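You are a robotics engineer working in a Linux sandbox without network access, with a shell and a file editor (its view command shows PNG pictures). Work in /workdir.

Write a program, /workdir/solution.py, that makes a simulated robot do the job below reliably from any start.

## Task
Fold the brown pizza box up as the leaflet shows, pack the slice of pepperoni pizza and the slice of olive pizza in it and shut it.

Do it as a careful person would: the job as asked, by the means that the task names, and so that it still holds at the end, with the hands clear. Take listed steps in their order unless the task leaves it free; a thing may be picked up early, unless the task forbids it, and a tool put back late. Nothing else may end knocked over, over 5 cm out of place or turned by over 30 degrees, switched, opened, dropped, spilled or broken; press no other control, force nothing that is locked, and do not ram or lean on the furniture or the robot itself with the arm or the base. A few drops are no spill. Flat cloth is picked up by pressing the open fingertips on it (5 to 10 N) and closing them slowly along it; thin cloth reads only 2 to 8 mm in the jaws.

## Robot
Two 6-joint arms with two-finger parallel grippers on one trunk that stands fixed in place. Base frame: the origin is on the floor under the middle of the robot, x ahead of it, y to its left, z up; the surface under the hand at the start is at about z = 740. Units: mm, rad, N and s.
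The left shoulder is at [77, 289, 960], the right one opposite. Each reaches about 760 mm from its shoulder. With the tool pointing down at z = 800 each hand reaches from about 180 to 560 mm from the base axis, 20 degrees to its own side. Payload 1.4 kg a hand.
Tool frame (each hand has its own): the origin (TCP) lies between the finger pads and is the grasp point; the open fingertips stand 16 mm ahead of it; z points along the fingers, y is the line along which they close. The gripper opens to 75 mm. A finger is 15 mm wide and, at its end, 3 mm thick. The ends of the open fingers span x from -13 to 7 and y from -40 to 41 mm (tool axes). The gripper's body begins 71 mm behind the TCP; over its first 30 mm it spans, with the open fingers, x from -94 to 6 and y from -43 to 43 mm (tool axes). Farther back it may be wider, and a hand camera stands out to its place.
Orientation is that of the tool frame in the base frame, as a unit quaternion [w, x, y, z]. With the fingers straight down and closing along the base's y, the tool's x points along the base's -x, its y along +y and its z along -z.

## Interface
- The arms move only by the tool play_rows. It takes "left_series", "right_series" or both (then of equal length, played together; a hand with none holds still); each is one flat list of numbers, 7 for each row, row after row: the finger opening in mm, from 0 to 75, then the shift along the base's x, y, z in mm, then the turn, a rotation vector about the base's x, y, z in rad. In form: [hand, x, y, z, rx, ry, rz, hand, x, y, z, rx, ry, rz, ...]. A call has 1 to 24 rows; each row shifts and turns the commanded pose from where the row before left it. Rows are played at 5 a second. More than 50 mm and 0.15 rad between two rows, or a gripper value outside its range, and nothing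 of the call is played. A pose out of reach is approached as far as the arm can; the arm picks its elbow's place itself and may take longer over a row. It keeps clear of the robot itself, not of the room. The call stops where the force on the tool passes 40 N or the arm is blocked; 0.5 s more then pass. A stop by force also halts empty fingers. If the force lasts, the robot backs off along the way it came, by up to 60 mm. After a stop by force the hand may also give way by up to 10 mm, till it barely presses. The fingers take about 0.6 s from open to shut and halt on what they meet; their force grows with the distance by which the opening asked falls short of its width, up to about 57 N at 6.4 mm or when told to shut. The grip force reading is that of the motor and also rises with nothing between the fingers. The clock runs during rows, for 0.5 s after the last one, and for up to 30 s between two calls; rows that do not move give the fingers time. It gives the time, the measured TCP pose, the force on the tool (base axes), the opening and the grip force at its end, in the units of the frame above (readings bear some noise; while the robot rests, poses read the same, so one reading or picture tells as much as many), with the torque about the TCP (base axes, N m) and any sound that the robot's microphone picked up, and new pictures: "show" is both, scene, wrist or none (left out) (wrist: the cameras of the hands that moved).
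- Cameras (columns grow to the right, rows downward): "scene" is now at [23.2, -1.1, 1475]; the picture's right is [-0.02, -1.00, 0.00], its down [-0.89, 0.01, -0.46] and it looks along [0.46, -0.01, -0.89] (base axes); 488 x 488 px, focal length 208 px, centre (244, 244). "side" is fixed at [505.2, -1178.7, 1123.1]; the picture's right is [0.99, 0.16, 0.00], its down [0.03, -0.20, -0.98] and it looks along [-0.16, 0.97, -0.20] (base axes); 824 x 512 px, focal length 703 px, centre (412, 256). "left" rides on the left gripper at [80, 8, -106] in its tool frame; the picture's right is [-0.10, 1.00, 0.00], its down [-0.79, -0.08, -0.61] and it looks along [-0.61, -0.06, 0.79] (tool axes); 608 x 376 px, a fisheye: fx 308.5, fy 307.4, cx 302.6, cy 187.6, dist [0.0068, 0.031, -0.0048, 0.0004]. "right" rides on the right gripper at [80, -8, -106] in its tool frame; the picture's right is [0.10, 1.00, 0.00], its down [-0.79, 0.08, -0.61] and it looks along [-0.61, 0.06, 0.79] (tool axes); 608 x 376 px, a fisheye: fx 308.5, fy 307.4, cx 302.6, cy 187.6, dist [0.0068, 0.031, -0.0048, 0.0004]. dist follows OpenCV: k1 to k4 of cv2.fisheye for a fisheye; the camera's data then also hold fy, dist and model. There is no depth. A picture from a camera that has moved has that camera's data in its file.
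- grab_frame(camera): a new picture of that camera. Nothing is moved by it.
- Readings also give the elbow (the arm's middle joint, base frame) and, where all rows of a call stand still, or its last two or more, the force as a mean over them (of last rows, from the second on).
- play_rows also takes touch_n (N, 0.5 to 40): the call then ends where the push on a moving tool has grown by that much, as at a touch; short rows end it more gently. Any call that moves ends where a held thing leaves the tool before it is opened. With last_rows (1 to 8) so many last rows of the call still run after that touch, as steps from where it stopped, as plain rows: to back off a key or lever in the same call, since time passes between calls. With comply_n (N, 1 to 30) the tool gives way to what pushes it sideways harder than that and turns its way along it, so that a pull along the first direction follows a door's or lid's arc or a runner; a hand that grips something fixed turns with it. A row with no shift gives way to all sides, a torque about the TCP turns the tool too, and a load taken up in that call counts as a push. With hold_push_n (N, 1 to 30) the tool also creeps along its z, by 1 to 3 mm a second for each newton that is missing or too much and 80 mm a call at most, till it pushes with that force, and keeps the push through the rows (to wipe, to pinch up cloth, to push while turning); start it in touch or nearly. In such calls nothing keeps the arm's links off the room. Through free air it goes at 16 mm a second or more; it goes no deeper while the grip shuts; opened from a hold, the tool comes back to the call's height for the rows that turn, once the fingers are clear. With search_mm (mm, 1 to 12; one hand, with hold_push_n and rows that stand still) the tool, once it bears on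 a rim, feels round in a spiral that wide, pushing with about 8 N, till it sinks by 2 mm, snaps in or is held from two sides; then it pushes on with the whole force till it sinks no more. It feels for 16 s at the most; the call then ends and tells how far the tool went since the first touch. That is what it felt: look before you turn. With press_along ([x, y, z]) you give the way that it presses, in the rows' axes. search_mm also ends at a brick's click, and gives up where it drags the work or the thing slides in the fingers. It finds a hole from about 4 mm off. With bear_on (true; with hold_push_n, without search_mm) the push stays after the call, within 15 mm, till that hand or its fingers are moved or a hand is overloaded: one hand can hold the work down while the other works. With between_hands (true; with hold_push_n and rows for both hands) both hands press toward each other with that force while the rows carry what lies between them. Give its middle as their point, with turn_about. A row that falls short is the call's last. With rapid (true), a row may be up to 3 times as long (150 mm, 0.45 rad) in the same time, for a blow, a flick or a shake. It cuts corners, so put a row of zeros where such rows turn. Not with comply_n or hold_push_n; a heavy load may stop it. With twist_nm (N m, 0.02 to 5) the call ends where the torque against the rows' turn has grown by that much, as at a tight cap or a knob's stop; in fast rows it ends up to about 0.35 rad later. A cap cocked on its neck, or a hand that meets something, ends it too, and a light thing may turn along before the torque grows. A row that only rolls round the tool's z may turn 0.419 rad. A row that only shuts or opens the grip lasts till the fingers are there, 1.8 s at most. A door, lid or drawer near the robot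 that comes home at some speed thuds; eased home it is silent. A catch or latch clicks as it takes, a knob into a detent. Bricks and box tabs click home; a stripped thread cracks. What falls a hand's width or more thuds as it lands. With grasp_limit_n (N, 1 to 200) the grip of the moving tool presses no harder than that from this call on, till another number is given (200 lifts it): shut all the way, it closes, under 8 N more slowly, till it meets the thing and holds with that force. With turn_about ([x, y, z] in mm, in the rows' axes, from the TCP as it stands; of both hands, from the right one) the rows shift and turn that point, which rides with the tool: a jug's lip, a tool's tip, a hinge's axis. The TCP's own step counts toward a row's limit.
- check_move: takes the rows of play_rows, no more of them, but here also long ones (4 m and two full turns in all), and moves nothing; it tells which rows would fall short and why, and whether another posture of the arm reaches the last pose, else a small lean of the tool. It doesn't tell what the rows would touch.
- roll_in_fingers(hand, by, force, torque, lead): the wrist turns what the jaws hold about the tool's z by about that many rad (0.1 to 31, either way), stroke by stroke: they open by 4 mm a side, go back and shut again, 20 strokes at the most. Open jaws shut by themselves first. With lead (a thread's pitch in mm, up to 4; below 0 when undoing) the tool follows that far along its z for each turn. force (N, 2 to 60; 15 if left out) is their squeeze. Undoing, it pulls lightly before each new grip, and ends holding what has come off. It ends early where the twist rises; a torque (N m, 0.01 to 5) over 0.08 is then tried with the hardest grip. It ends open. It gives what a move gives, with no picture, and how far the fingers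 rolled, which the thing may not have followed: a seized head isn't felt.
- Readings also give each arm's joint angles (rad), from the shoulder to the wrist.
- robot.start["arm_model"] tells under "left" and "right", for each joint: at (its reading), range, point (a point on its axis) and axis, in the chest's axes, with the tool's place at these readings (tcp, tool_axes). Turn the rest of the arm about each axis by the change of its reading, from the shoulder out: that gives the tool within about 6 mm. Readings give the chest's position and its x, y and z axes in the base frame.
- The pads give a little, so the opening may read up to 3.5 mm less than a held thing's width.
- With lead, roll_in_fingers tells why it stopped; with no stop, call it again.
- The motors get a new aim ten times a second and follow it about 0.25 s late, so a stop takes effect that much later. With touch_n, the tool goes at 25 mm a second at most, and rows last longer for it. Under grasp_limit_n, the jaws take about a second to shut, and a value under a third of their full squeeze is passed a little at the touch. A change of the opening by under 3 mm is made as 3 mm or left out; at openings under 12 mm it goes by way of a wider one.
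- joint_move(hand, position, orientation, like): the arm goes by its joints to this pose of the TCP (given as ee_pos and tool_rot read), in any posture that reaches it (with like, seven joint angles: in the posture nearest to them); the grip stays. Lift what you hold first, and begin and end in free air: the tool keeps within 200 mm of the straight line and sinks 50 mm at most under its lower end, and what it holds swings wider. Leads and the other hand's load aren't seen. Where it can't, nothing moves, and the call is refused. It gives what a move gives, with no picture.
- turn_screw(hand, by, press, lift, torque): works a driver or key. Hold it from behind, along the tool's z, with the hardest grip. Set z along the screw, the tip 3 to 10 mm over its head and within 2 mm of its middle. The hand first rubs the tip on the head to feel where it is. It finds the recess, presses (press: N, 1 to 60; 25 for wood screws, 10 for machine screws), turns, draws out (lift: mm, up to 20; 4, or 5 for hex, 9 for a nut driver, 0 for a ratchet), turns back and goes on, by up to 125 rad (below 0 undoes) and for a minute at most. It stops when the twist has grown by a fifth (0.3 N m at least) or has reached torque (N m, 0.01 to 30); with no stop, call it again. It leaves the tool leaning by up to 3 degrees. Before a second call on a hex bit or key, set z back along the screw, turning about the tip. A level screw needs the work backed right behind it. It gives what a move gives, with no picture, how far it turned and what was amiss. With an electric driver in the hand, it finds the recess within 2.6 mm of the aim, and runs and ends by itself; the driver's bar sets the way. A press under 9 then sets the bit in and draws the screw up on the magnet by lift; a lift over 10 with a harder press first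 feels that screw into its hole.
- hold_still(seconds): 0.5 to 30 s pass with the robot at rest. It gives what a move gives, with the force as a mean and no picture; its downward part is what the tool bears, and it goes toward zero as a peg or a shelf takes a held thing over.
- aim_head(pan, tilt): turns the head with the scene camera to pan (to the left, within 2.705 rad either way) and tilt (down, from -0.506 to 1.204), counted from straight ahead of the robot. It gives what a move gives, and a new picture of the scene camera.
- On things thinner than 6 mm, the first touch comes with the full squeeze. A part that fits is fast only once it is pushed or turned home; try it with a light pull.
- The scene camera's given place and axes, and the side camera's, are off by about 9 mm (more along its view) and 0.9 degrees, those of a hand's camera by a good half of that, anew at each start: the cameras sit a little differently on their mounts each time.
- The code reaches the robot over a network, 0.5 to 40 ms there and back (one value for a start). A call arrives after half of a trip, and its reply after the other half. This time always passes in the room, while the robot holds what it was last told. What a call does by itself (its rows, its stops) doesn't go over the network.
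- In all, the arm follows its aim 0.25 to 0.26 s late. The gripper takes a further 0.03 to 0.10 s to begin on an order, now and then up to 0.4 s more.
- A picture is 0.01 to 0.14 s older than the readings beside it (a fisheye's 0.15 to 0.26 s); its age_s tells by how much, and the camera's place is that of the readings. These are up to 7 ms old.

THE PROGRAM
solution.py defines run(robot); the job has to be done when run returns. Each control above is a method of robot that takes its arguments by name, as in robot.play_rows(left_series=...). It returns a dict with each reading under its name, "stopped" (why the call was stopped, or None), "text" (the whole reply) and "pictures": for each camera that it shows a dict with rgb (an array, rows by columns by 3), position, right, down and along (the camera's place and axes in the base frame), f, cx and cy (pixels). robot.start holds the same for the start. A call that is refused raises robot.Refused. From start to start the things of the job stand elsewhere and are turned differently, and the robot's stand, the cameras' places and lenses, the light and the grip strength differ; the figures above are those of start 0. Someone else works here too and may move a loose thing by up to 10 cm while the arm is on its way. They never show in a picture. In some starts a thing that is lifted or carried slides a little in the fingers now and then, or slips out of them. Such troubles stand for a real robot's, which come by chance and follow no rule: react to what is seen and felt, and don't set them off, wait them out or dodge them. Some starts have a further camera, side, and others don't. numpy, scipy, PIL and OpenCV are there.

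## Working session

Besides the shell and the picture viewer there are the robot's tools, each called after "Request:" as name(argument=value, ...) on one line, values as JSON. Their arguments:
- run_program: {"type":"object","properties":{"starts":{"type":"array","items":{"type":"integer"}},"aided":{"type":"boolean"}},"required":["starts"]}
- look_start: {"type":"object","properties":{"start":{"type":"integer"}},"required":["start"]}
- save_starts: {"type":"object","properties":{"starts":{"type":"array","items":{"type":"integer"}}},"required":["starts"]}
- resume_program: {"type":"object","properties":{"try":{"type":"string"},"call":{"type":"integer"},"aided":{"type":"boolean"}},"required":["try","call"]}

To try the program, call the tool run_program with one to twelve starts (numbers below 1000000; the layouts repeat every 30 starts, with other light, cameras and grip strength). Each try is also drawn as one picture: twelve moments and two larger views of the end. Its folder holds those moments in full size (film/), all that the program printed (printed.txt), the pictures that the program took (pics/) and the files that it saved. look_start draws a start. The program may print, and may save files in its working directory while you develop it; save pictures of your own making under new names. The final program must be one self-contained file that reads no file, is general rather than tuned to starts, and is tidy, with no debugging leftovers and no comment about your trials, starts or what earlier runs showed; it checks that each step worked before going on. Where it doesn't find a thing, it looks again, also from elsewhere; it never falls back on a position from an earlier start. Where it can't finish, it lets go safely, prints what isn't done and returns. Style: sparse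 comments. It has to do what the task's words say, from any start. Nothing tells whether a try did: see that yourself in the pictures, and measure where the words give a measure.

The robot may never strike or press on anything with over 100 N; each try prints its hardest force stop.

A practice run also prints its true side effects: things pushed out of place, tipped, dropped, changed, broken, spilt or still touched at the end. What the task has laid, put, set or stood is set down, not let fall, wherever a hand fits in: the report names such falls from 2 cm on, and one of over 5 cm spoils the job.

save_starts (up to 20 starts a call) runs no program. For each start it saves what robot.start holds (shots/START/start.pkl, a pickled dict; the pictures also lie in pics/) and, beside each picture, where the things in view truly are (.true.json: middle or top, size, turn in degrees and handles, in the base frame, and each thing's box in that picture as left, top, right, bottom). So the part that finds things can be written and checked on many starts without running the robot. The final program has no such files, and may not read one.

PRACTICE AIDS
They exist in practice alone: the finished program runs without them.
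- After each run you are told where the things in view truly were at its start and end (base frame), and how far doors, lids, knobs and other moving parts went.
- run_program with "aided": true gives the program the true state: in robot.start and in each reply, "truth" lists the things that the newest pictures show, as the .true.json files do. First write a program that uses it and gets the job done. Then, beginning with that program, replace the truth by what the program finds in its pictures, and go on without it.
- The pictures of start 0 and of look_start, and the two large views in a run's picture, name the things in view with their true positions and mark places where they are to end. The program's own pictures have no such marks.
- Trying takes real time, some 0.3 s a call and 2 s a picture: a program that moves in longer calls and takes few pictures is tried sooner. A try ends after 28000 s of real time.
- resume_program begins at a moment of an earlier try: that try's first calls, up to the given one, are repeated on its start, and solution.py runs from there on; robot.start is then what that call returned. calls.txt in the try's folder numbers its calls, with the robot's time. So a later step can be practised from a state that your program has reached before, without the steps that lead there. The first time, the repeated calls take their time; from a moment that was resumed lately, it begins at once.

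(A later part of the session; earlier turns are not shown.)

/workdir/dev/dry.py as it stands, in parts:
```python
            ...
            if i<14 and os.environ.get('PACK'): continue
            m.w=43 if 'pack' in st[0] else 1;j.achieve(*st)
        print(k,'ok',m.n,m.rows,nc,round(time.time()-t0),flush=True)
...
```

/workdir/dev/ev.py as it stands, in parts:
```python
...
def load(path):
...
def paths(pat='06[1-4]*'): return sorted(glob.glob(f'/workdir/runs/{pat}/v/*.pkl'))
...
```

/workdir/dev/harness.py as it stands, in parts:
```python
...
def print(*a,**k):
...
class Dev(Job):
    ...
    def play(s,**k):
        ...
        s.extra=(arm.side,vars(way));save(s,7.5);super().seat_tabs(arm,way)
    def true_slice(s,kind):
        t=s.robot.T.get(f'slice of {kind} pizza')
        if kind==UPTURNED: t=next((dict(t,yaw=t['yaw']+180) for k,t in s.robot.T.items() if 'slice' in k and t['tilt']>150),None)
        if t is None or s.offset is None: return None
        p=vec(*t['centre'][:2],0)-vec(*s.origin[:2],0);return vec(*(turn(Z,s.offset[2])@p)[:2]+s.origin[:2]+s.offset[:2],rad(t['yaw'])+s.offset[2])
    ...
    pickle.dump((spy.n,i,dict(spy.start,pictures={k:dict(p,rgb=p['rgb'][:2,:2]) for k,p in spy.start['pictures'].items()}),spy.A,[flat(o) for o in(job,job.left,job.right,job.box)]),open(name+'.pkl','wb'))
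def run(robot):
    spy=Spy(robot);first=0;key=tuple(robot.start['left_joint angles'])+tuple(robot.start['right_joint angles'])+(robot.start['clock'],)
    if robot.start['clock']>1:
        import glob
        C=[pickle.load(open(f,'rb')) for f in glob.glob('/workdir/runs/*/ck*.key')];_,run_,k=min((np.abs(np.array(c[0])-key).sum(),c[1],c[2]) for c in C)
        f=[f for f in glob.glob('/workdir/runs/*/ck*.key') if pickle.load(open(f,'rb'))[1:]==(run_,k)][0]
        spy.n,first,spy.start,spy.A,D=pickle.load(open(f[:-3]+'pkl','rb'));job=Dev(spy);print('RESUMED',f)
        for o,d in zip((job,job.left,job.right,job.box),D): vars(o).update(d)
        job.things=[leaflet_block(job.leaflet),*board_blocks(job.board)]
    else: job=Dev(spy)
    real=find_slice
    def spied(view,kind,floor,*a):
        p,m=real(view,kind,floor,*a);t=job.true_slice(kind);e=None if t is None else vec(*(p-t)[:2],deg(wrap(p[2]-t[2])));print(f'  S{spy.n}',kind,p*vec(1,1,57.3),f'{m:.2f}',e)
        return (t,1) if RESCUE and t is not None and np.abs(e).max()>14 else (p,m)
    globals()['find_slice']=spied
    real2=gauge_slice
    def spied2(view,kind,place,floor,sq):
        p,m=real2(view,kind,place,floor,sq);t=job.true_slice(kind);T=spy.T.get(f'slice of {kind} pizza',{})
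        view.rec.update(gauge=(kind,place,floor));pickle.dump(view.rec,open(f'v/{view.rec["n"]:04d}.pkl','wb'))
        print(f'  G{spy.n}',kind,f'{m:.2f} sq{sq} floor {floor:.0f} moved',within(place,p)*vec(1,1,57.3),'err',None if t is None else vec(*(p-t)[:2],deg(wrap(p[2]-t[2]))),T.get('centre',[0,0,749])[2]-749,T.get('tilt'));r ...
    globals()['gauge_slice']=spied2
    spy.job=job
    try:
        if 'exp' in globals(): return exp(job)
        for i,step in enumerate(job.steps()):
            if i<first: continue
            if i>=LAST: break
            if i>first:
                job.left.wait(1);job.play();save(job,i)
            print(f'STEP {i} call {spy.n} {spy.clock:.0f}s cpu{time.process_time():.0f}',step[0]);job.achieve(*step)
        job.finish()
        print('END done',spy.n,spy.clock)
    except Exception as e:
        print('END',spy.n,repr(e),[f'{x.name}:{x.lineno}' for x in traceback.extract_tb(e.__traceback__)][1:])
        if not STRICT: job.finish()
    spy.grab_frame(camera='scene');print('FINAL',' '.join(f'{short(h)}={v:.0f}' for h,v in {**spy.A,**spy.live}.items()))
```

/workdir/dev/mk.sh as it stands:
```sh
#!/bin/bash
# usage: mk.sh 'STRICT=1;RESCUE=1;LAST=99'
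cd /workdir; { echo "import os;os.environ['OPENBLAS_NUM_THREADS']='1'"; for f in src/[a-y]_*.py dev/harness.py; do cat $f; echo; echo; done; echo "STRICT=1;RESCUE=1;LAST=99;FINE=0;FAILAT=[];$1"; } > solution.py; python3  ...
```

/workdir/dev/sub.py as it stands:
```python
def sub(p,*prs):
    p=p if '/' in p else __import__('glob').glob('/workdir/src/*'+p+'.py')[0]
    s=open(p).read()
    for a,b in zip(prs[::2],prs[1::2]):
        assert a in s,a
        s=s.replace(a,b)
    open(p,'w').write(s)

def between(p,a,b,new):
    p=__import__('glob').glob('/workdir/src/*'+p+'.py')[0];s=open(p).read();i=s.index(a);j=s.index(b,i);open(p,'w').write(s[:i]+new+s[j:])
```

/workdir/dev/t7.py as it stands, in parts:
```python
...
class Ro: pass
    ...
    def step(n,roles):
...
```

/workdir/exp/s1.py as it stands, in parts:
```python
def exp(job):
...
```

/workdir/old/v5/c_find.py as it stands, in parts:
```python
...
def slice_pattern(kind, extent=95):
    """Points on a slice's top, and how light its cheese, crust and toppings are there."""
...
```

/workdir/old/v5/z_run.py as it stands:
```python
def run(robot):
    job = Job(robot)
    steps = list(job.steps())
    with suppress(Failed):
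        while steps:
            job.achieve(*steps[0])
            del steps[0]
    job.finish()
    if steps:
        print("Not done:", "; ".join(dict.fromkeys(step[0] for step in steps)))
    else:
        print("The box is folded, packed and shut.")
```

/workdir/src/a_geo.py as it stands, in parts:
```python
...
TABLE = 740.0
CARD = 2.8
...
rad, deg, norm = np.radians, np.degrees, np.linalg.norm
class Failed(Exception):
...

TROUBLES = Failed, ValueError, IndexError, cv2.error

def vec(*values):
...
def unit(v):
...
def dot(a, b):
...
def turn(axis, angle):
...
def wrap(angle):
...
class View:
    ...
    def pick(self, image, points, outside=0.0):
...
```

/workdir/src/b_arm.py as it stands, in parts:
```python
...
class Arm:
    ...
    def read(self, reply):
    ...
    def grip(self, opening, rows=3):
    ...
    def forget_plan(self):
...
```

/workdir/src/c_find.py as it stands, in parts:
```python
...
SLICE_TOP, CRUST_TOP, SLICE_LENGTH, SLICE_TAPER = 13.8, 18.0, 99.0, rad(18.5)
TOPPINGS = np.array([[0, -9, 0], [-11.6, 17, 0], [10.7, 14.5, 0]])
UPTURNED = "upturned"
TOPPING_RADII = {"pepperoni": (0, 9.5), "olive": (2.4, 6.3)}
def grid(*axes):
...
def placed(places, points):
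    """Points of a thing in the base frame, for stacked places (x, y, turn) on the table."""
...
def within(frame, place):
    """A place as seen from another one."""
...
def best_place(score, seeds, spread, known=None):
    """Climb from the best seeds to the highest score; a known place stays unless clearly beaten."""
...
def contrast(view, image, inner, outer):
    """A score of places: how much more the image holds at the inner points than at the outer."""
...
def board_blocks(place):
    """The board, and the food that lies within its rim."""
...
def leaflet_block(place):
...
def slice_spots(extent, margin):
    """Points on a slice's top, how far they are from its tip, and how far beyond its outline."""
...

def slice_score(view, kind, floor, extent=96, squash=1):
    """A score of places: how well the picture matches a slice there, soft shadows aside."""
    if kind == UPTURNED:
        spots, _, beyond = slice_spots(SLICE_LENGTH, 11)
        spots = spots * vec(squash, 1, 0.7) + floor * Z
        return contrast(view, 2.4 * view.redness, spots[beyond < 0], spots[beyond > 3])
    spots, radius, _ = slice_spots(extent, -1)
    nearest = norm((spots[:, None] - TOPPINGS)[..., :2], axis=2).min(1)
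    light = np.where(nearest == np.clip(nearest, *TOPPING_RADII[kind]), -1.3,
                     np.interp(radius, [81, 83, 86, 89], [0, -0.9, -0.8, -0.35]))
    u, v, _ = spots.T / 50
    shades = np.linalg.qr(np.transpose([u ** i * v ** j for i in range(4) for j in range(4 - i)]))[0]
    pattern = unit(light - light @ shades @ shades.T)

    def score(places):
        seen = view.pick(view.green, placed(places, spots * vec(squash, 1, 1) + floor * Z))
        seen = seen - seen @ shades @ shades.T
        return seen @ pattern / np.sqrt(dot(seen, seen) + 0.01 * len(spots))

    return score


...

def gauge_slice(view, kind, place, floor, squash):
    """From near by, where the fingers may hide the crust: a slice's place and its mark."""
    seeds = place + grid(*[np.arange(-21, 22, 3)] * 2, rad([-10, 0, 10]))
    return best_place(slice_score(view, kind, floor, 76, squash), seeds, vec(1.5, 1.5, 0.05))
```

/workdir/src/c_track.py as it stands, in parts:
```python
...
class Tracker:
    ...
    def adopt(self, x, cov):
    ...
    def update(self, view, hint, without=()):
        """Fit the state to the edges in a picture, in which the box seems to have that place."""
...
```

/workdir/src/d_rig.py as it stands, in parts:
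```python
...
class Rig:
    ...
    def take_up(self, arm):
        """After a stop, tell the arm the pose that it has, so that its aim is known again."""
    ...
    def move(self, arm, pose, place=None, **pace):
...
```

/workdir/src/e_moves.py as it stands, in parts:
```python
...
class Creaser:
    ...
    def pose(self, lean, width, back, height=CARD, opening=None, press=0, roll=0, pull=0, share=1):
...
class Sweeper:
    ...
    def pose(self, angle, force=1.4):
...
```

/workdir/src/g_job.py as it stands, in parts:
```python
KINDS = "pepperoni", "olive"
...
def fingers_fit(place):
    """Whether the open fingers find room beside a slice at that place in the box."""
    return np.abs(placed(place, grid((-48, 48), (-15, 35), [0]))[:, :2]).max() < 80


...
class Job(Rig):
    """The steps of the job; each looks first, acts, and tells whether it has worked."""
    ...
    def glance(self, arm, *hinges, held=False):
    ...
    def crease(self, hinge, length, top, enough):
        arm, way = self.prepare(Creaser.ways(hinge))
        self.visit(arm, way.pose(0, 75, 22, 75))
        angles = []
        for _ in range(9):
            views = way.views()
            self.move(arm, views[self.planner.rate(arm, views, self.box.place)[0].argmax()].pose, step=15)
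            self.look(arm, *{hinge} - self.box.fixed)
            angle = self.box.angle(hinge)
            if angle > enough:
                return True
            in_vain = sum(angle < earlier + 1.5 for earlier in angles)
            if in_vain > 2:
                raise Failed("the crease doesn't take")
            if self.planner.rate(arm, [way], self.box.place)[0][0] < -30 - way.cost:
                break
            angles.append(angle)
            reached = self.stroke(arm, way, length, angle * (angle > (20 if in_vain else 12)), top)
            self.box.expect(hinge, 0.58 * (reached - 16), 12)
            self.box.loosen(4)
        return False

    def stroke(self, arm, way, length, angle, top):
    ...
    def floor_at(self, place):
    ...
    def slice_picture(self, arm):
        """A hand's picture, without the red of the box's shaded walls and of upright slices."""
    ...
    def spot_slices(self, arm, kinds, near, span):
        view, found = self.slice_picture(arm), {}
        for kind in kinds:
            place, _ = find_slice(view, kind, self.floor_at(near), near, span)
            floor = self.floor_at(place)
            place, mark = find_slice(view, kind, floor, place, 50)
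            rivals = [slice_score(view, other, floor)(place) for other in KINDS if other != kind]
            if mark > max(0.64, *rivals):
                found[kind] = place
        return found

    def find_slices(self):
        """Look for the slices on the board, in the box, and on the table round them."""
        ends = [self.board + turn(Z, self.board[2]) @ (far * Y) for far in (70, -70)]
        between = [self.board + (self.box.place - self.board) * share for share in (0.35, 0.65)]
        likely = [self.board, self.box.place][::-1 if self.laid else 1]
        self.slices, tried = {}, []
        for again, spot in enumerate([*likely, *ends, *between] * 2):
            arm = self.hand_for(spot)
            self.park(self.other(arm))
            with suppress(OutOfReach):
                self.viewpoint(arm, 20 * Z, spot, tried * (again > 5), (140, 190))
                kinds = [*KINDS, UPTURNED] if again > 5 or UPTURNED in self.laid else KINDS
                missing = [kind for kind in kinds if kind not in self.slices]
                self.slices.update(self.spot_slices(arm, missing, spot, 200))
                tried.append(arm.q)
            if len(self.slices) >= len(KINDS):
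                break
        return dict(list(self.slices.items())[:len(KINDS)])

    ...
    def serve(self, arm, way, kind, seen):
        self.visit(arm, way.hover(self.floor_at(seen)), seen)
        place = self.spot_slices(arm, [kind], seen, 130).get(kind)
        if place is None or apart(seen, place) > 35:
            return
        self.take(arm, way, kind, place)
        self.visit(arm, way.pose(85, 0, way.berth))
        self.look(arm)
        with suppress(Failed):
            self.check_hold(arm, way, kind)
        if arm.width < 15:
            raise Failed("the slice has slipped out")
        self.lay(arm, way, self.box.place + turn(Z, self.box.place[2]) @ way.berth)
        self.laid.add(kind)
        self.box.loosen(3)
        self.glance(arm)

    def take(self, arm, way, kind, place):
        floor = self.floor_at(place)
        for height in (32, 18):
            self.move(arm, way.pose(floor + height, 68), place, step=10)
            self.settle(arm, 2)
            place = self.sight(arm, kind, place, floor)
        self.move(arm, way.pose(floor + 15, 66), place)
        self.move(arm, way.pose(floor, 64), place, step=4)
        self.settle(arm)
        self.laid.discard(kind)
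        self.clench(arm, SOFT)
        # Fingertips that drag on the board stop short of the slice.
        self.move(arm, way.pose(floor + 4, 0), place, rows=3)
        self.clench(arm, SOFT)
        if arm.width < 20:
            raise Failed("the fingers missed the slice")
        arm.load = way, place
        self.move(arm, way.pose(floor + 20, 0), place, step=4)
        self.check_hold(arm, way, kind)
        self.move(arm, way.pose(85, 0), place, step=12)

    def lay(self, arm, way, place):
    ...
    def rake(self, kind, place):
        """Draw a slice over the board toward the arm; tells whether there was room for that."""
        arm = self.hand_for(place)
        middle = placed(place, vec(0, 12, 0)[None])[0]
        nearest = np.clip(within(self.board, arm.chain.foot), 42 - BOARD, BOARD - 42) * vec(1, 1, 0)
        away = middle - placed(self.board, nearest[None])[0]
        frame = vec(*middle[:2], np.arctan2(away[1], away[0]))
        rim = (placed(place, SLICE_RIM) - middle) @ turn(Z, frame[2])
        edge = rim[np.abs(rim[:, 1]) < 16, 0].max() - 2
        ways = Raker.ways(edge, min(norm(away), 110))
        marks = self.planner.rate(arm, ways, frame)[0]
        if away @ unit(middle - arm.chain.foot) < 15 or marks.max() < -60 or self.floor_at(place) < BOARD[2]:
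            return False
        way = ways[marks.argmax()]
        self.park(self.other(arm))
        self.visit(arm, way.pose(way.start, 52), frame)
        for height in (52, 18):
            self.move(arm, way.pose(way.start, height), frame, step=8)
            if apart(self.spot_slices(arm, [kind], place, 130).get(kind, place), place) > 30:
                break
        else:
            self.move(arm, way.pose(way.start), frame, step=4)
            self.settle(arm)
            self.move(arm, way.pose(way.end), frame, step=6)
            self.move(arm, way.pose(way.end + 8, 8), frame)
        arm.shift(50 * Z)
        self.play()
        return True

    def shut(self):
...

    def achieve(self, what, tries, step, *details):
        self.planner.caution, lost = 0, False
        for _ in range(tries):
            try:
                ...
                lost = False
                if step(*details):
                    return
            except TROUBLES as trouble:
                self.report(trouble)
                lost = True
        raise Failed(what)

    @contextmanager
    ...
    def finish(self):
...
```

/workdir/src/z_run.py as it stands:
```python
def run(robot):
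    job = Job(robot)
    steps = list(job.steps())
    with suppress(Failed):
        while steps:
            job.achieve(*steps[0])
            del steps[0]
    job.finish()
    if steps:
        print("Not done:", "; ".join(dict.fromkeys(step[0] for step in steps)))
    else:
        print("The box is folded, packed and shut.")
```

View /workdir/dev/o.png

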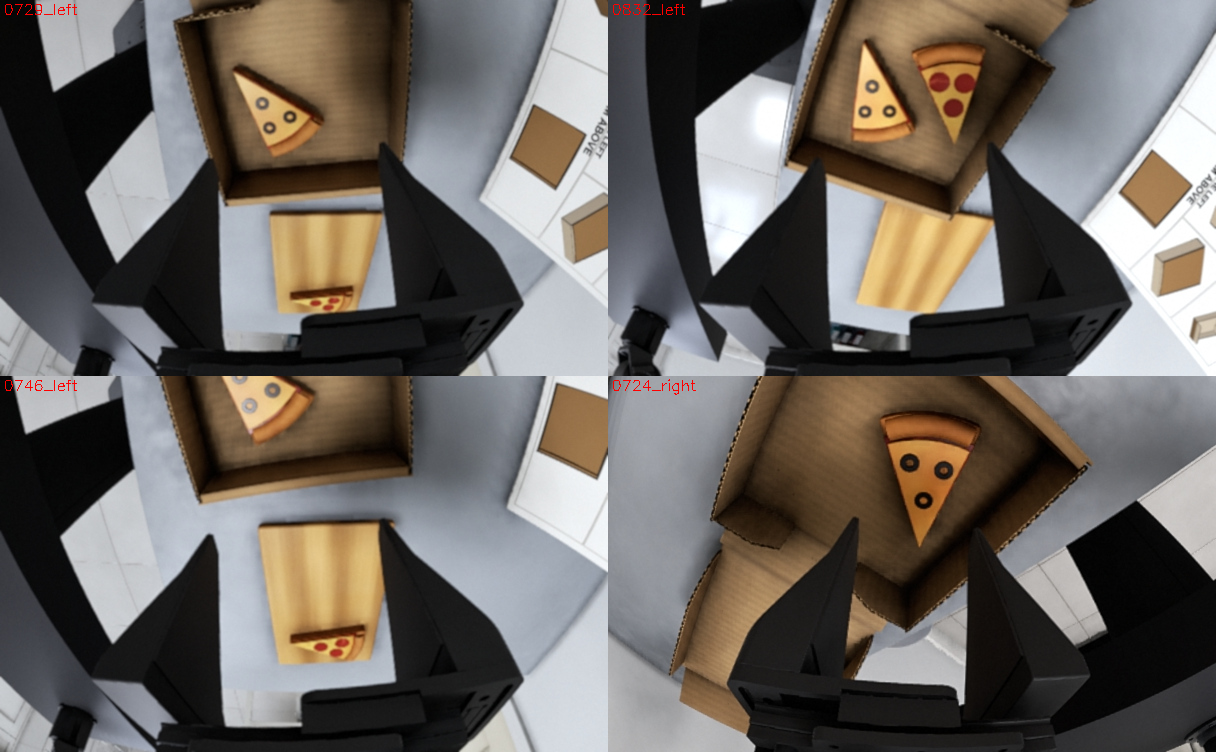

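```bash
cd /workdir && sed -n 1,45p src/c_find.py; grep -n "class View" -A62 src/a_geo.py; cat dev/ev.py | head -40; ls /tmp/s1.py && cat /tmp/s1.py
```

```text
BOARD = vec(70, 120, 12)
SHEET = vec(135, 210, 265)
SLICE_TOP, CRUST_TOP, SLICE_LENGTH, SLICE_TAPER = 13.8, 18.0, 99.0, rad(18.5)
TOPPINGS = np.array([[0, -9, 0], [-11.6, 17, 0], [10.7, 14.5, 0]])
UPTURNED = "upturned"
TOPPING_RADII = {"pepperoni": (0, 9.5), "olive": (2.4, 6.3)}


def grid(*axes):
    return np.stack(np.meshgrid(*axes, indexing="ij"), -1).reshape(-1, len(axes)).astype(float)


def placed(places, points):
    """Points of a thing in the base frame, for stacked places (x, y, turn) on the table."""
    x, y, angle = (np.asarray(places)[..., i, None] for i in range(3))
    c, s, (u, v, w) = np.cos(angle), np.sin(angle), points.T
    return np.stack([x + c * u - s * v, y + s * u + c * v, TABLE + w + 0 * x], -1)


def within(frame, place):
    """A place as seen from another one."""
    return (place - frame) @ turn(Z, frame[2])


def apart(a, b):
    return np.hypot(norm((a - b)[..., :2], axis=-1), 150 * wrap((a - b)[..., 2]))


def best_place(score, seeds, spread, known=None):
    """Climb from the best seeds to the highest score; a known place stays unless clearly beaten."""
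    random = np.random.default_rng(0)
    marks = np.concatenate([score(part) for part in np.array_split(seeds, len(seeds) // 1000 + 1)])
    places = seeds[np.argsort(-marks)[:16]]
    for share in 0.62 ** np.arange(8):
        strays = np.r_[np.zeros((1, 3)), random.normal(0, share, (40, 3)) * spread]
        tried = places[:, None] + strays
        marks = score(tried)
        keep = np.argsort(-marks.max(1))[:len(places) * 2 // 3 + 1]
        places = tried[keep, marks[keep].argmax(1)]
    if known is not None and marks.max() < max(score(known) + 0.3, 0.55):
        return known, score(known)
    return places[0], marks.max()


def contrast(view, image, inner, outer):
147:class View:
148-    """One picture with its lens and its camera's pose."""
149-
150-    def __init__(self, picture, name):
151-        self.name, self.rgb = name, np.asarray(picture["rgb"])
152-        self.p = vec(*picture["position"])
153-        axes = np.array([picture["right"], picture["down"], picture["along"]], float)
154-        self.r = Rotation.from_matrix(axes.T).as_matrix()
155-        self.given = self.p, self.r
156-        self.focal = vec(picture["f"], picture.get("fy", picture["f"]))
157-        self.centre = vec(picture["cx"], picture["cy"]) - 0.5
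158-        self.fisheye = picture.get("model") == "fisheye"
159-        self.dist = np.r_[np.ravel(picture.get("dist", [])), np.zeros(5)]
160-        self.smooth = cv2.GaussianBlur(self.rgb.astype("f4"), (0, 0), 0.7)
161-        self.warmth, self.light = self.smooth[..., 0] - self.smooth[..., 2], self.smooth.mean(2)
162-        self.free = np.ones(self.rgb.shape[:2], "u1")
163-
164-    @cached_property
165-    def tint(self):
166-        """Above 0 for card and wood, below 0 for other things, 0 where it is too dark to tell."""
167-        red, blue = self.smooth[..., 0], self.smooth[..., 2]
168-        warm = self.warmth / (red + blue + 10)
169-        plain = min(np.percentile(warm[red >= min(60, red.max())], 12), 0.12)
170-        tint = (warm - plain - np.interp(red, [235, 255], [0.15, 0.08])) / 0.06
171-        return np.where((red > 60) | (tint > 0.9), tint, 0) * self.free
172-
173-    @cached_property
174-    def green(self):
175-        return np.log(self.smooth[..., 1] + 10)
176-
177-    @cached_property
178-    def redness(self):
179-        """About 1 for baked dough, 0 for card and paler things."""
180-        red = np.log(self.smooth[..., 0] + 10) - self.green
181-        return np.clip(5 * (red - np.percentile(red[self.brown == self.brown.max()], 30)), 0, 1)
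182-
183-    @cached_property
184-    def brown(self):
185-        return np.clip(self.tint, -1, 1)
186-
187-    @cached_property
188-    def solid(self):
189-        """Like brown, but 0 along the borders of the card."""
190-        return np.minimum(self.brown, np.maximum(cv2.erode(self.brown, np.ones((7, 7), "u1")), 0))
191-
192-    def bend(self, angle):
193-        return angle * np.polyval([*self.dist[3::-1], 1], angle * angle)
194-
195-    def pixel(self, points):
196-        c = (points - self.p) @ self.r
197-        if self.fisheye:
198-            radius = np.hypot(c[..., 0], c[..., 1]) + 1e-9
199-            flat = c[..., :2] * (self.bend(np.arctan2(radius, c[..., 2])) / radius)[..., None]
200-        else:
201-            flat = c[..., :2] / np.maximum(c[..., 2:], 1e-3)
202-        return flat * self.focal + self.centre
203-
204-    def ray(self, pixels):
205-        flat = (np.asarray(pixels, float) - self.centre) / self.focal
206-        radius = norm(flat, axis=-1, keepdims=True) + 1e-9
207-        angles = np.linspace(0, 1.6, 400)
208-        angle = np.interp(radius, self.bend(angles), angles) if self.fisheye else np.arctan(radius)
209-        return np.concatenate([flat / radius * np.sin(angle), np.cos(angle)], -1) @ self.r.T
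"""Offline access to recorded pictures."""
import os;os.environ['OMP_NUM_THREADS']=os.environ['OPENBLAS_NUM_THREADS']='1'
exec(open('/workdir/dev/ld.py').read())
cv2.setNumThreads(1)
def short(n): return n if isinstance(n,str) else ''.join(w[0] for w in n[0].split())+('+' if n[1]>0 else '-')
class Fake:
    class Refused(Exception): pass
    def play_rows(s,**k): return {}
    def grab_frame(s,camera): return {'pictures':{camera:s.pic}}
_J={}
def job_of(run):
    if run not in _J:
        f=Fake();f.start=pickle.load(open(sorted(glob.glob(run+'/ck*.pkl') or glob.glob('/workdir/runs/*'+run[run.rindex('_'):]+'/ck*.pkl'))[0],'rb'))[2];_J[run]=Job(f)
    return _J[run]
def load(path):
    if not path.endswith('pkl'):
        a,b,c=path.split(':');path=f'/workdir/runs/{int(a):03d}_start{b}/v/{int(c):04d}.pkl'
    rec=pickle.load(open(path,'rb'));job=job_of(path[:path.index('/v/')])
    rec['id']=':'.join(str(int(v)) for v in re.findall(r'(\d+)_start(\d+)/v/(\d+)',path)[0])
    job.robot.pic=dict(rec['pic'],rgb=cv2.imread(path[:-4]+'_'+rec['cam']+'.jpg')[...,::-1].copy())
    job.box.adopt(rec['x'].copy(),rec['cov'].copy())
    for k,(q,d,w) in rec['arms'].items(): a=job.arms[k];a.q=a.q_plan=q;a.drift=d;a.width=w
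    job.board=rec.get('board')
    if job.board is None:
        run=path[:path.index('/v/')];job.board=pickle.load(open(sorted(glob.glob(run+'/ck*.pkl') or glob.glob('/workdir/runs/*'+run[run.rindex('_'):]+'/ck*.pkl'))[0],'rb'))[4][0]['board']
    job.box.fixed=rec.get('fixed',set());job.still_picture=lambda a:job.picture(a.side)
    return job,job.picture('scene') if rec['cam']=='scene' else job.box_picture(job.arms[rec['cam']]),rec
def draw(view,frames,col=(0,255,0),im=None,k=1):
    im=cv2.resize(view.rgb,None,fx=k,fy=k,interpolation=cv2.INTER_CUBIC) if im is None else im
    for j,(name,(p,r)) in enumerate(frames.items()):
        o=p+PANELS[name][3]@r.T
        for a,b in zip(o,np.roll(o,-1,0)):
            P=a+(b-a)*np.linspace(0,1,int(norm(b-a)/3)+2)[:,None];h=cast(frames,view.p,unit(P-view.p));h[:,j]=np.inf
            for u in view.pixel(P[h.min(1)>norm(P-view.p,axis=1)-2]):
                if view.inside(u,0): u=((u+.5)*k).astype(int);im[u[1]:u[1]+2,u[0]:u[0]+2]=col
    return im
def label(im,t):
    cv2.putText(im,t,(4,16),0,.55,(0,0,0),3);cv2.putText(im,t,(4,16),0,.55,(255,255,0),1);return im
def paths(pat='06[1-4]*'): return sorted(glob.glob(f'/workdir/runs/{pat}/v/*.pkl'))
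def ck(run,i):
/tmp/s1.py
exec(open('/workdir/dev/ev.py').read())
import sys
per={};R=[]
for p in paths('06[6-9]*')[int(sys.argv[1])::2]:
    rec=pickle.load(open(p,'rb'))
    if rec['cam']=='scene' or not any(k in rec['by'] for k in('spot_slices','spot_slice','find_slices')) or rec.get('offset') is None: continue
    run=p.split('/')[3];per[run]=per.get(run,0)+1
    if per[run]>(16 if run=='069_start66' else 5): continue
    job,v,rec=load(p);v=job.slice_picture(job.arms[rec["cam"]]);near=vec(*v.ground(vec(304,170),752)[:2],0)
    o=f'{rec["id"]:11s}'
    for kind in (*KINDS,UPTURNED):
        pl,_=find_slice(v,kind,job.floor_at(near),near,200);fl=job.floor_at(pl);pl,m=find_slice(v,kind,fl,pl,50)
        T=[t for k,t in rec['T'].items() if 'slice' in k and (t['tilt']>150 if kind==UPTURNED else kind in k and t['tilt']<20)]
        e=within(vec(*T[0]['centre'][:2],rad(T[0]['yaw']))+rec['offset'],pl) if T else vec(99,99,0)
        ok=norm(e[:2])<18
        o+=f' | {kind[:3]} {m:.2f}'+(f' T{np.round(e[:2])}{deg(wrap(e[2])):.0f}' if ok else ' -')
        R.append((kind,ok,m,rec['id']))
    if 0: print(o,flush=True)
for kind in (*KINDS,UPTURNED):
    print(kind,'true',[(round(m,2),i) for k,ok,m,i in sorted(R,key=lambda r:r[2]) if k==kind and ok][:5],'false',[(round(m,2),i) for k,ok,m,i in sorted(R,key=lambda r:-r[2]) if k==kind and not ok][:5])
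```

```bash
cd /workdir && export OMP_NUM_THREADS=1 && cp src/c_find.py /tmp/c_find_old.py && cat > dev/ts.py <<'E'
exec(open('/workdir/dev/ev.py').read())
import sys,time
per={};R=[];t0=time.time()
for p in (paths('06[6-9]*')+paths('07*')+paths('08*'))[int(sys.argv[1])::2]:
    rec=pickle.load(open(p,'rb'))
    if rec['cam']=='scene' or not any(k in rec['by'] for k in('spot_slices','spot_slice','find_slices')) or rec.get('offset') is None: continue
    run=p.split('/')[3];per[run]=per.get(run,0)+1
    if per[run]>(12 if run[-2:]=='66' else 5): continue
    job,v,rec=load(p);v=job.slice_picture(job.arms[rec["cam"]]);near=vec(*v.ground(vec(304,170),752)[:2],0)
    for kind in KINDS:
        pl,_=find_slice(v,kind,job.floor_at(near),near,200);fl=job.floor_at(pl);pl,m=find_slice(v,kind,fl,pl,50)
        T=[t for k,t in rec['T'].items() if 'slice' in k and kind in k and t['tilt']<20]
        t=vec(*T[0]['centre'][:2],rad(T[0]['yaw']))+rec['offset'] if T else None
        ok=bool(T) and norm(within(t,pl)[:2])<22 and abs(wrap(t[2]-pl[2]))<.3
        best=best_place(slice_score(v,kind,job.floor_at(t)),t+grid(*[np.arange(-21,22,3)]*2,rad([-6,0,6])),vec(2,2,.05))[1] if T else 0
        R.append((kind,ok and m>best-.1,m,rec['id'],best))
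for kind in KINDS:
    K=[r for r in R if r[0]==kind]
    print(kind,len(K),'found',sum(r[1] and r[2]>.64 for r in K),'missed',[(round(b,2),i) for k,ok,m,i,b in K if not ok and b>.6],'false',[(round(m,2),i) for k,ok,m,i,b in sorted(K,key=lambda r:-r[2]) if not ok][:3])
print(time.time()-t0)
E
(python3 dev/ts.py 0 & python3 dev/ts.py 1; wait) | sed 's/np.float64//g'
python3 - <<'E'
exec(open('dev/sub.py').read())
between('find','def slice_score(','def gauge_slice(','''def slice_pattern(kind, extent):
    """Points on a slice, the soft shadows that may lie on them, and their brightness without these."""
    spots, radius, _ = slice_spots(extent, -1)
    nearest = norm((spots[:, None] - TOPPINGS)[..., :2], axis=2).min(1)
    light = np.where(nearest == np.clip(nearest, *TOPPING_RADII[kind]), -1.3,
                     np.interp(radius, [81, 83, 86, 89], [0, -0.9, -0.8, -0.35]))
    u, v, _ = spots.T / 50
    shades = np.linalg.qr(np.transpose([u ** i * v ** j for i in range(4) for j in range(4 - i)]))[0]
    return spots, shades, unit(light - light @ shades @ shades.T)


def slice_score(view, kind, floor, extent=96, squash=1):
    """A score of places: how well the picture matches a slice there."""
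    if kind == UPTURNED:
        spots, _, beyond = slice_spots(SLICE_LENGTH, 11)
        spots = spots * vec(squash, 1, 0.7) + floor * Z
        return contrast(view, 2.4 * view.redness, spots[beyond < 0], spots[beyond > 3])
    spots, shades, pattern = slice_pattern(kind, extent)

    def score(places):
        seen = view.pick(view.green, placed(places, spots * vec(squash, 1, 1) + floor * Z))
        seen = seen - seen @ shades @ shades.T
        return seen @ pattern / np.sqrt(dot(seen, seen) + 0.01 * len(spots))

    return score


def find_slice(view, kind, floor, middle, span):
    """The place of a slice that lies on a floor of that height, and how well it matches."""
    score, steps = slice_score(view, kind, floor), np.arange(-span - 50, span + 50, 2.0)
    if kind == UPTURNED:
        seeds = grid(middle[0] + steps[25:-25:6], middle[1] + steps[25:-25:6], rad(np.arange(-180, 180, 20)))
        red = view.pick(view.redness, placed(seeds, TOPPINGS + Z * (floor + SLICE_TOP))).sum(1)
        return best_place(score, seeds[np.argsort(-red)[:1500]], vec(5, 5, 0.12))
    ground = grid(middle[0] + steps, middle[1] + steps, [TABLE + floor + SLICE_TOP])
    flat = view.pick(view.green, ground).reshape(len(steps), -1).astype(float)
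    (spots, _, pattern), seeds = slice_pattern(kind, 96), []
    for angle in rad(np.arange(-180, 180, 9)):
        x, y, _ = turn(Z, angle) @ spots.T
        kernel, area = (np.histogram2d(x, y, np.arange(-57, 58, 2), weights=weights)[0]
                        for weights in (pattern, np.full(len(x), 1 / len(x))))
        spread = cv2.filter2D(flat ** 2, -1, area) - cv2.filter2D(flat, -1, area) ** 2
        match = cv2.filter2D(flat, -1, kernel) / np.sqrt(spread + 0.01)
        peaks = np.flatnonzero(match == cv2.dilate(match, np.ones((5, 5), "u1")))
        seeds += [[*ground[i, :2], angle] for i in peaks[np.argsort(-match.flat[peaks])[:20]]]
    return best_place(score, np.array(seeds), vec(2, 2, 0.08))


''')
sub('job','find_slice(view, kind, floor, place, 50)','find_slice(view, kind, floor, place, 30)')
E
(python3 dev/ts.py 0 & python3 dev/ts.py 1; wait) | sed 's/np.float64//g'; grep -n "gaussian_filter" src/*.py
```

```text
pepperoni 79 found 46 missed [((0.75), '66:26:613'), ((0.85), '66:8:591'), ((0.77), '67:0:671'), ((0.64), '67:3:849'), ((0.66), '67:5:645'), ((0.76), '67:6:679'), ((0.71), '69:66:786'), ((0.82), '69:66:800'), ((0.86), '69:66:829'), ((0.74), '69:78:685'), ((0.74), '69:78:704'), ((0.76), '78:66:729')] false [((0.68), '78:66:766'), ((0.68), '69:78:690'), ((0.66), '67:6:679')]
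olive 79 found 45 missed [((0.7), '66:26:613'), ((0.68), '66:8:634'), ((0.66), '67:16:670'), ((0.73), '67:3:849'), ((0.73), '67:6:708'), ((0.82), '78:66:729'), ((0.79), '78:66:750'), ((0.82), '78:66:832')] false [((0.66), '67:16:627'), ((0.65), '67:16:670'), ((0.62), '66:8:634')]
81.3809142112732
pepperoni 87 found 57 missed [((0.79), '66:8:673'), ((0.7), '67:16:632'), ((0.66), '67:6:713'), ((0.62), '69:60:914'), ((0.7), '69:66:840'), ((0.83), '69:66:854'), ((0.82), '78:66:746'), ((0.86), '78:66:771')] false [((0.6), '78:66:771'), ((0.58), '66:2:690'), ((0.56), '69:60:914')]
olive 87 found 42 missed [((0.84), '66:26:618'), ((0.68), '66:8:673'), ((0.81), '67:0:707'), ((0.66), '67:16:682'), ((0.77), '67:3:845'), ((0.84), '67:4:753'), ((0.82), '69:60:914'), ((0.71), '69:78:700'), ((0.77), '78:66:739')] false [((0.64), '67:16:646'), ((0.64), '67:16:682'), ((0.6), '67:6:739')]
88.54623699188232
pepperoni 79 found 50 missed [((0.75), '66:26:613'), ((0.77), '67:0:671'), ((0.66), '67:5:645'), ((0.76), '67:6:679'), ((0.71), '69:66:786'), ((0.74), '69:78:685'), ((0.74), '69:78:704'), ((0.76), '78:66:729')] false [((0.68), '78:66:766'), ((0.67), '69:78:690'), ((0.66), '67:6:679')]
olive 79 found 50 missed [((0.68), '66:8:634'), ((0.66), '67:16:670'), ((0.73), '67:6:708')] false [((0.66), '67:16:627'), ((0.65), '67:16:670'), ((0.62), '69:66:800')]
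126.45173072814941
pepperoni 87 found 62 missed [((0.66), '67:6:713'), ((0.62), '69:60:914'), ((0.7), '69:66:840')] false [((0.59), '67:5:619'), ((0.59), '66:2:690'), ((0.56), '69:60:914')]
olive 87 found 49 missed [((0.66), '67:16:682'), ((0.77), '67:3:845')] false [((0.64), '67:16:646'), ((0.64), '67:16:682'), ((0.61), '78:66:746')]
139.83935570716858
src/a_geo.py:9:from scipy.ndimage import gaussian_filter
src/c_track.py:357:        value = gaussian_filter(view.rgb.max(2).astype("f4"), 0.6)
```

```bash
cd /workdir && python3 - <<'E'
exec(open('dev/sub.py').read())
sub('job','grid((-48, 48), (-15, 35), [0]))[:, :2]).max() < 80','grid((-42, 42), (-10, 30), [0]))[:, :2]).max() < 84',
'''                self.slices.update(self.spot_slices(arm, missing, spot, 200))
                tried.append(arm.q)
''','''                found = self.spot_slices(arm, missing, spot, 140)
                if CARD in map(self.floor_at, found.values()):
                    self.glance(arm)
                self.slices.update(found)
                tried.append(arm.q)
''','[kind], seen, 130)','[kind], seen, 100)','[kind], place, 130)','[kind], place, 100)',
'''        floor = self.floor_at(place)
        for height in (32, 18):
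            self.move(arm, way.pose(floor + height, 68), place, step=10)
''','''        floor = self.floor_at(place)
        gape = 57 if floor == CARD and not way.grip[0] else 65
        for height in (32, 18):
            self.move(arm, way.pose(floor + height, gape), place, step=10)
''','way.pose(floor + 15, 66)','way.pose(floor + 15, gape)','way.pose(floor, 64)','way.pose(floor, gape)')
sub('/workdir/dev/harness.py','''        job.things=[leaflet_block(job.leaflet),*board_blocks(job.board)]
''','''        job.things=[leaflet_block(job.leaflet),*board_blocks(job.board)]
        if 'FROM' in globals():
            rec=pickle.load(open('/workdir/runs/%s/v/%04d.pkl'%FROM[:2],'rb'));job.box.adopt(rec['x'],rec['cov']);spy.n=FROM[1];spy.A=rec['A'];vars(job).update(FROM[3])
            for a in job.arms.values(): a.read(robot.start);a.opening=a.width;job.take_up(a);a.forget_plan()
''','''        spy.n,first,spy.start,spy.A,D=pickle''','''        if 'FROM' in globals(): f='/workdir/runs/%s.key'%FROM[2]
        spy.n,first,spy.start,spy.A,D=pickle''')
open('src/z_run.py','w').write('''def run(robot):
    job = Job(robot)
    steps = list(job.steps())
    while steps and job.achieve(*steps[0][1:]):
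        del steps[0]
    job.finish()
    if steps:
        print("Not done:", "; ".join(dict.fromkeys(step[0] for step in steps)))
    else:
        print("The box is folded, packed and shut.")
''')
sub('job','''    def achieve(self, what, tries, step, *details):''','''    def achieve(self, tries, step, *details):''','''                if step(*details):
                    return
''','''                if step(*details):
                    return True
''','''        raise Failed(what)
''','''        return False
''')
sub('/workdir/dev/harness.py',';job.achieve(*step)','\n            if not job.achieve(*step[1:]): raise Failed(step[0])')
sub('/workdir/dev/dry.py',";j.achieve(*st)","\n            if not j.achieve(*st[1:]): raise S.Failed(st[0])")
sub('geo','TROUBLES = Failed, ValueError, IndexError, cv2.error','TROUBLES = Failed, ValueError, LookupError, ArithmeticError, cv2.error')
E
dev/mk.sh 'STRICT=0;RESCUE=0;FROM=("078_start66",829,"069_start66/ck14",{"laid":{"olive"}})'
```

```text
(no output)
```

Request:
resume_program(try="078_start66", call=829, aided=true)

```text
start 66: the program ran to its end; ended at 3177 s after 677 calls; force stops 0; side effects: pizza pepperoni on the floor; pizza pepperoni was dropped, not set down; slice of pepperoni pizza was let fall 96 cm into its place; picture: runs/079_start66/film.png
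truly, at the start (base frame, mm): brown pizza box middle [370.0, 223.0, 741.0], turned 8.0 degrees; slice of pepperoni pizza middle [453.0, -179.0, 761.0], turned -95.0 degrees; brown pizza box inside top [370.0, 224.0, 743.0], turned 8.0 degrees; slice of olive pizza middle [442.0, -72.0, 761.0], turned 87.0 degrees; brown pizza box front wall middle [385.0, 108.0, 741.0], turned to -0.0 degrees (shut 90.0, open 0.0); brown pizza box wall top middle [389.0, 81.0, 741.0], turned to -0.0 degrees (shut 90.0, open 0.0); brown pizza box left side middle [260.0, 208.0, 741.0], turned to 0.0 degrees (shut 90.0, open 0.0); brown pizza box left front ear middle [276.0, 92.0, 741.0], turned to -0.0 degrees (shut 90.0, open 0.0); brown pizza box inner wall middle [392.0, 54.0, 741.0], turned to 0.0 degrees (shut 90.0, open 0.0); brown pizza box right side middle [480.0, 237.0, 741.0], turned to 0.0 degrees (shut 90.0, open 0.0); brown pizza box right front ear middle [495.0, 121.0, 741.0], turned to -0.0 degrees (shut 90.0, open 0.0); brown pizza box back wall middle [355.0, 337.0, 741.0], turned to -0.0 degrees (shut 90.0, open 0.0); brown pizza box left back ear middle [245.0, 322.0, 741.0], turned to 0.0 degrees (shut 90.0, open 0.0); brown pizza box right back ear middle [464.0, 351.0, 741.0], turned to 0.0 degrees (shut 90.0, open 0.0); brown pizza box lid middle [340.0, 447.0, 741.0], turned to 0.0 degrees (shut 90.0, open 0.0); brown pizza box left lid wing middle [240.0, 437.0, 741.0], turned to 0.0 degrees (shut 90.0, open 0.0)
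truly, at the end (base frame, mm): brown pizza box middle [348.0, 112.0, 741.0], turned -3.0 degrees; slice of pepperoni pizza middle [222.0, -471.0, 9.0], turned -86.0 degrees; brown pizza box inside top [348.0, 114.0, 743.0], turned -3.0 degrees; slice of olive pizza middle [316.0, 107.0, 752.0], turned -152.0 degrees; brown pizza box lid flap middle [366.0, 415.0, 836.0], turned to 59.9 degrees (shut 90.0, open 0.0); brown pizza box left lid wing middle [280.0, 332.0, 806.0], turned to 92.8 degrees (shut 90.0, open 0.0); brown pizza box lid middle [361.0, 330.0, 788.0], turned to -2.0 degrees (shut 90.0, open 0.0); brown pizza box right lid wing middle [442.0, 322.0, 806.0], turned to 90.6 degrees (shut 90.0, open 0.0); brown pizza box left back ear middle [293.0, 203.0, 766.0], turned to 92.1 degrees (shut 90.0, open 0.0); brown pizza box back wall middle [355.0, 226.0, 750.0], turned to 21.4 degrees (shut 90.0, open 0.0); brown pizza box right back ear middle [412.0, 197.0, 766.0], turned to 89.8 degrees (shut 90.0, open 0.0); brown pizza box left side middle [261.0, 118.0, 766.0], turned to 89.2 degrees (shut 90.0, open 0.0)
truly, parts that move: brown pizza box front wall turns from 90 (shut) to 0 (open) degrees: -0 at the start, -0 to 89.4 on the way, 89.4 at the end; brown pizza box wall top turns from 90 (shut) to 0 (open) degrees: -0 at the start, -0 to 90.3 on the way, 90.3 at the end; brown pizza box left side turns from 90 (shut) to 0 (open) degrees: 0 at the start, 0 to 89.2 on the way, 89.2 at the end; brown pizza box left front ear turns from 90 (shut) to 0 (open) degrees: -0 at the start, -0 to 89.6 on the way, 89.6 at the end; brown pizza box inner wall turns from 90 (shut) to 0 (open) degrees: 0 at the start, 0 to 88.9 on the way, 88.9 at the end;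 brown pizza box right side turns from 90 (shut) to 0 (open) degrees: 0 at the start, 0 to 90.3 on the way, 89.9 at the end; brown pizza box right front ear turns from 90 (shut) to 0 (open) degrees: -0 at the start, -0 to 89.6 on the way, 89.6 at the end; brown pizza box back wall turns from 90 (shut) to 0 (open) degrees: -0 at the start, -0 to 21.6 on the way, 21.4 at the end
```

```bash
cd /workdir && grep -v "^ *[0-9]* \(park\|pinch\|carry\|sight\|spot_sl\|inspect\|find_sl\|travel\|lower_l\|tuck_f\)" runs/079*/log.txt | sed 's/ 741 .*//; s/  */ /g' | cut -c1-120| head -70
```

```text
RESUMED /workdir/runs/069_start66/ck14.key
STEP 14 call 831 1861s cpu0 pack the slices
 S834 pepperoni [ 301. 103.8 -151.7] 0.57 [ 88.4 572.1 -63. ]
 S834 pepperoni [ 300.9 103.8 -151.7] 0.57 [ 88.3 572.1 -63. ]
 S834 olive [ 300.8 104. -152.8] 0.83 [ 1.3 -5.2 -1.1]
 S834 olive [ 300.8 104. -152.8] 0.83 [ 1.3 -5.2 -1.1]
 L836 l ok0.44 e[-0.5 -2.7 -0.4] s+=90-4 
! 838 heard thud
 S840 pepperoni [ 598.8 28.9 -121.8] 0.47 [390.2 498.2 -36.1]
 S840 pepperoni [ 608.4 39.8 -122.2] 0.47 [399.7 509.1 -36.5]
 S843 pepperoni [ 298.7 100.4 -154.1] 0.54 [ 90.1 569.7 -68.4]
 S843 pepperoni [ 295.7 108.4 -152.1] 0.58 [ 87.1 577.7 -66.4]
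 S846 pepperoni [ 361.3 -227. 137.7] 0.46 [ 152.7 242.3 -136.7]
 S846 pepperoni [ 356. -221.5 138.4] 0.47 [ 147.4 247.8 -136. ]
 S849 pepperoni [ 301. 100.9 -147.3] 0.52 [ 92.4 570.2 -61.6]
 S849 pepperoni [ 299.6 108.7 -146.4] 0.55 [ 91. 578. -60.7]
 S853 pepperoni [269.5 96.1 88.5] 0.49 [ 60.9 565.4 174.1]
 S853 pepperoni [330.2 118. -7.9] 0.50 [121.6 587.3 77.8]
 S857 pepperoni [ 256.4 26.2 -180.3] 0.51 [ 47.8 495.5 -94.6]
 S857 pepperoni [ 243.6 25.5 -179.6] 0.52 [ 34.9 494.8 -93.9]
 S857 upturned [268.6 85.1 172.9] 0.24 None
 S857 upturned [268.2 85.4 174.1] 0.24 None
 S861 pepperoni [433.9 6. 52.1] 0.47 [225.3 475.3 137.8]
 S861 pepperoni [432.5 4.4 52.2] 0.47 [223.8 473.7 137.9]
 S861 upturned [ 435.6 -35.3 -151.4] 0.24 None
 S861 upturned [ 435.8 -35. -151.9] 0.24 None
 S865 pepperoni [ 468.6 -225.2 -94.1] 0.47 [260. 244.1 -8.4]
 S865 pepperoni [ 468.5 -225.2 -94.3] 0.47 [259.9 244.1 -8.6]
 S865 upturned [372.4 -63.1 -10.1] 0.50 None
 S865 upturned [372.2 -62.7 -11.3] 0.50 None
 S869 pepperoni [322.3 -17.8 109.6] 0.48 [ 113.6 451.5 -164.7]
 S869 pepperoni [320.5 1.5 109.4] 0.48 [ 111.8 470.9 -164.9]
 S869 upturned [381.1 -79. 28.4] 0.35 None
 S869 upturned [381.3 -78.9 28. ] 0.35 None
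 S872 pepperoni [415.2 96.3 50.5] 0.50 [206.6 565.6 136.2]
 S872 pepperoni [415.6 99.8 50.7] 0.50 [207. 569.1 136.4]
 S872 upturned [ 470.1 -70.2 -192.4] 0.37 None
 S872 upturned [470.2 -71.5 167.2] 0.37 None
 S877 pepperoni [202.9 134.7 -0.9] 0.52 [ -5.8 604. 84.8]
 S877 pepperoni [201.4 137.1 -1.5] 0.52 [ -7.2 606.4 84.2]
 S877 upturned [ 265.2 101.5 -174.6] 0.34 None
 S877 upturned [ 265.7 100.4 -184.8] 0.34 None
! 877 FAILED a slice isn't in sight pack:2352
 L880 l ok0.49 e[-1.1 -2.7 -0.6] 
 S883 pepperoni [ 210.7 154. -132.9] 0.50 [ 2. 623.4 -47.2]
 S883 pepperoni [ 209.6 153.3 -135.6] 0.50 [ 1. 622.6 -49.9]
 S883 olive [ 298.4 105.2 -152.7] 0.63 [-1.1 -4. -1. ]
 S883 olive [ 298.4 105.2 -152.6] 0.63 [-1.1 -4. -0.9]
 S888 pepperoni [ 598.4 28.9 -121.6] 0.48 [389.7 498.3 -35.9]
 S888 pepperoni [ 608.7 41.3 -121.9] 0.49 [400.1 510.6 -36.2]
 S888 olive [313. 67.2 17.1] 0.45 [ 13.5 -42. 168.8]
 S888 olive [ 296.3 107.6 -150.7] 0.61 [-3.2 -1.6 1. ]
 S891 pepperoni [ 298.3 99.8 -155.7] 0.54 [ 89.7 569.1 -70. ]
 S891 pepperoni [ 295.7 108.5 -152.4] 0.58 [ 87.1 577.8 -66.7]
 S891 olive [ 298.8 100.4 -153. ] 0.80 [-0.6 -8.8 -1.3]
 S891 olive [ 295.3 108.9 -152.5] 0.81 [-4.1 -0.3 -0.8]
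 L893 r ok0.60 e[-1.5 -2.4 -0.4] 
 S896 pepperoni [ 358.1 -222.8 138.2] 0.46 [ 149.5 246.5 -136.1]
 S896 pepperoni [ 357. -220.5 138.6] 0.46 [ 148.4 248.8 -135.7]
 S899 pepperoni [225.5 -73.9 171.2] 0.50 [ 16.9 395.4 -103.1]
 S899 pepperoni [212.6 -69.7 174.5] 0.53 [ 4. 399.6 -99.8]
 S903 pepperoni [269.1 93.9 92.5] 0.50 [ 60.4 563.3 178.2]
 S903 pepperoni [269.2 97.9 91.2] 0.50 [ 60.6 567.2 176.9]
 S907 pepperoni [ 307.7 110.2 -149.7] 0.58 [ 99.1 579.5 -64. ]
 S907 pepperoni [ 308.2 110.9 -149.5] 0.58 [ 99.6 580.2 -63.8]
 S907 upturned [330.7 126.4 27.6] 0.23 None
 S907 upturned [331.9 125.1 27.8] 0.23 None
 S912 pepperoni [432.1 -27.3 18.6] 0.45 [223.5 442. 104.3]
 S912 pepperoni [476.8 -15.6 21.6] 0.45 [268.1 453.7 107.2]
 S912 upturned [ 460.2 -193. -158.9] 0.39 None
```

```bash
cd /workdir && python3 - <<'E'
exec(open('dev/sub.py').read())
sub('/workdir/dev/harness.py','''    def true_slice(s,kind):''','''    def lay(s,arm,way,place):
        if DROP and DROP.pop(0):
            s.move(arm,way.pose(66,0),place,step=12);s.play();arm.load=None;arm.grip(arm.width+12);s.play();arm.load=way,place;arm.grip(0,15);s.play();raise Failed('test drop')
        super().lay(arm,way,place)
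    def true_slice(s,kind):''')
sub('/workdir/dev/mk.sh','FAILAT=[];','FAILAT=[];DROP=[];')
E
dev/mk.sh 'STRICT=0;RESCUE=0;DROP=[0,1]'
```

```text
(no output)
```

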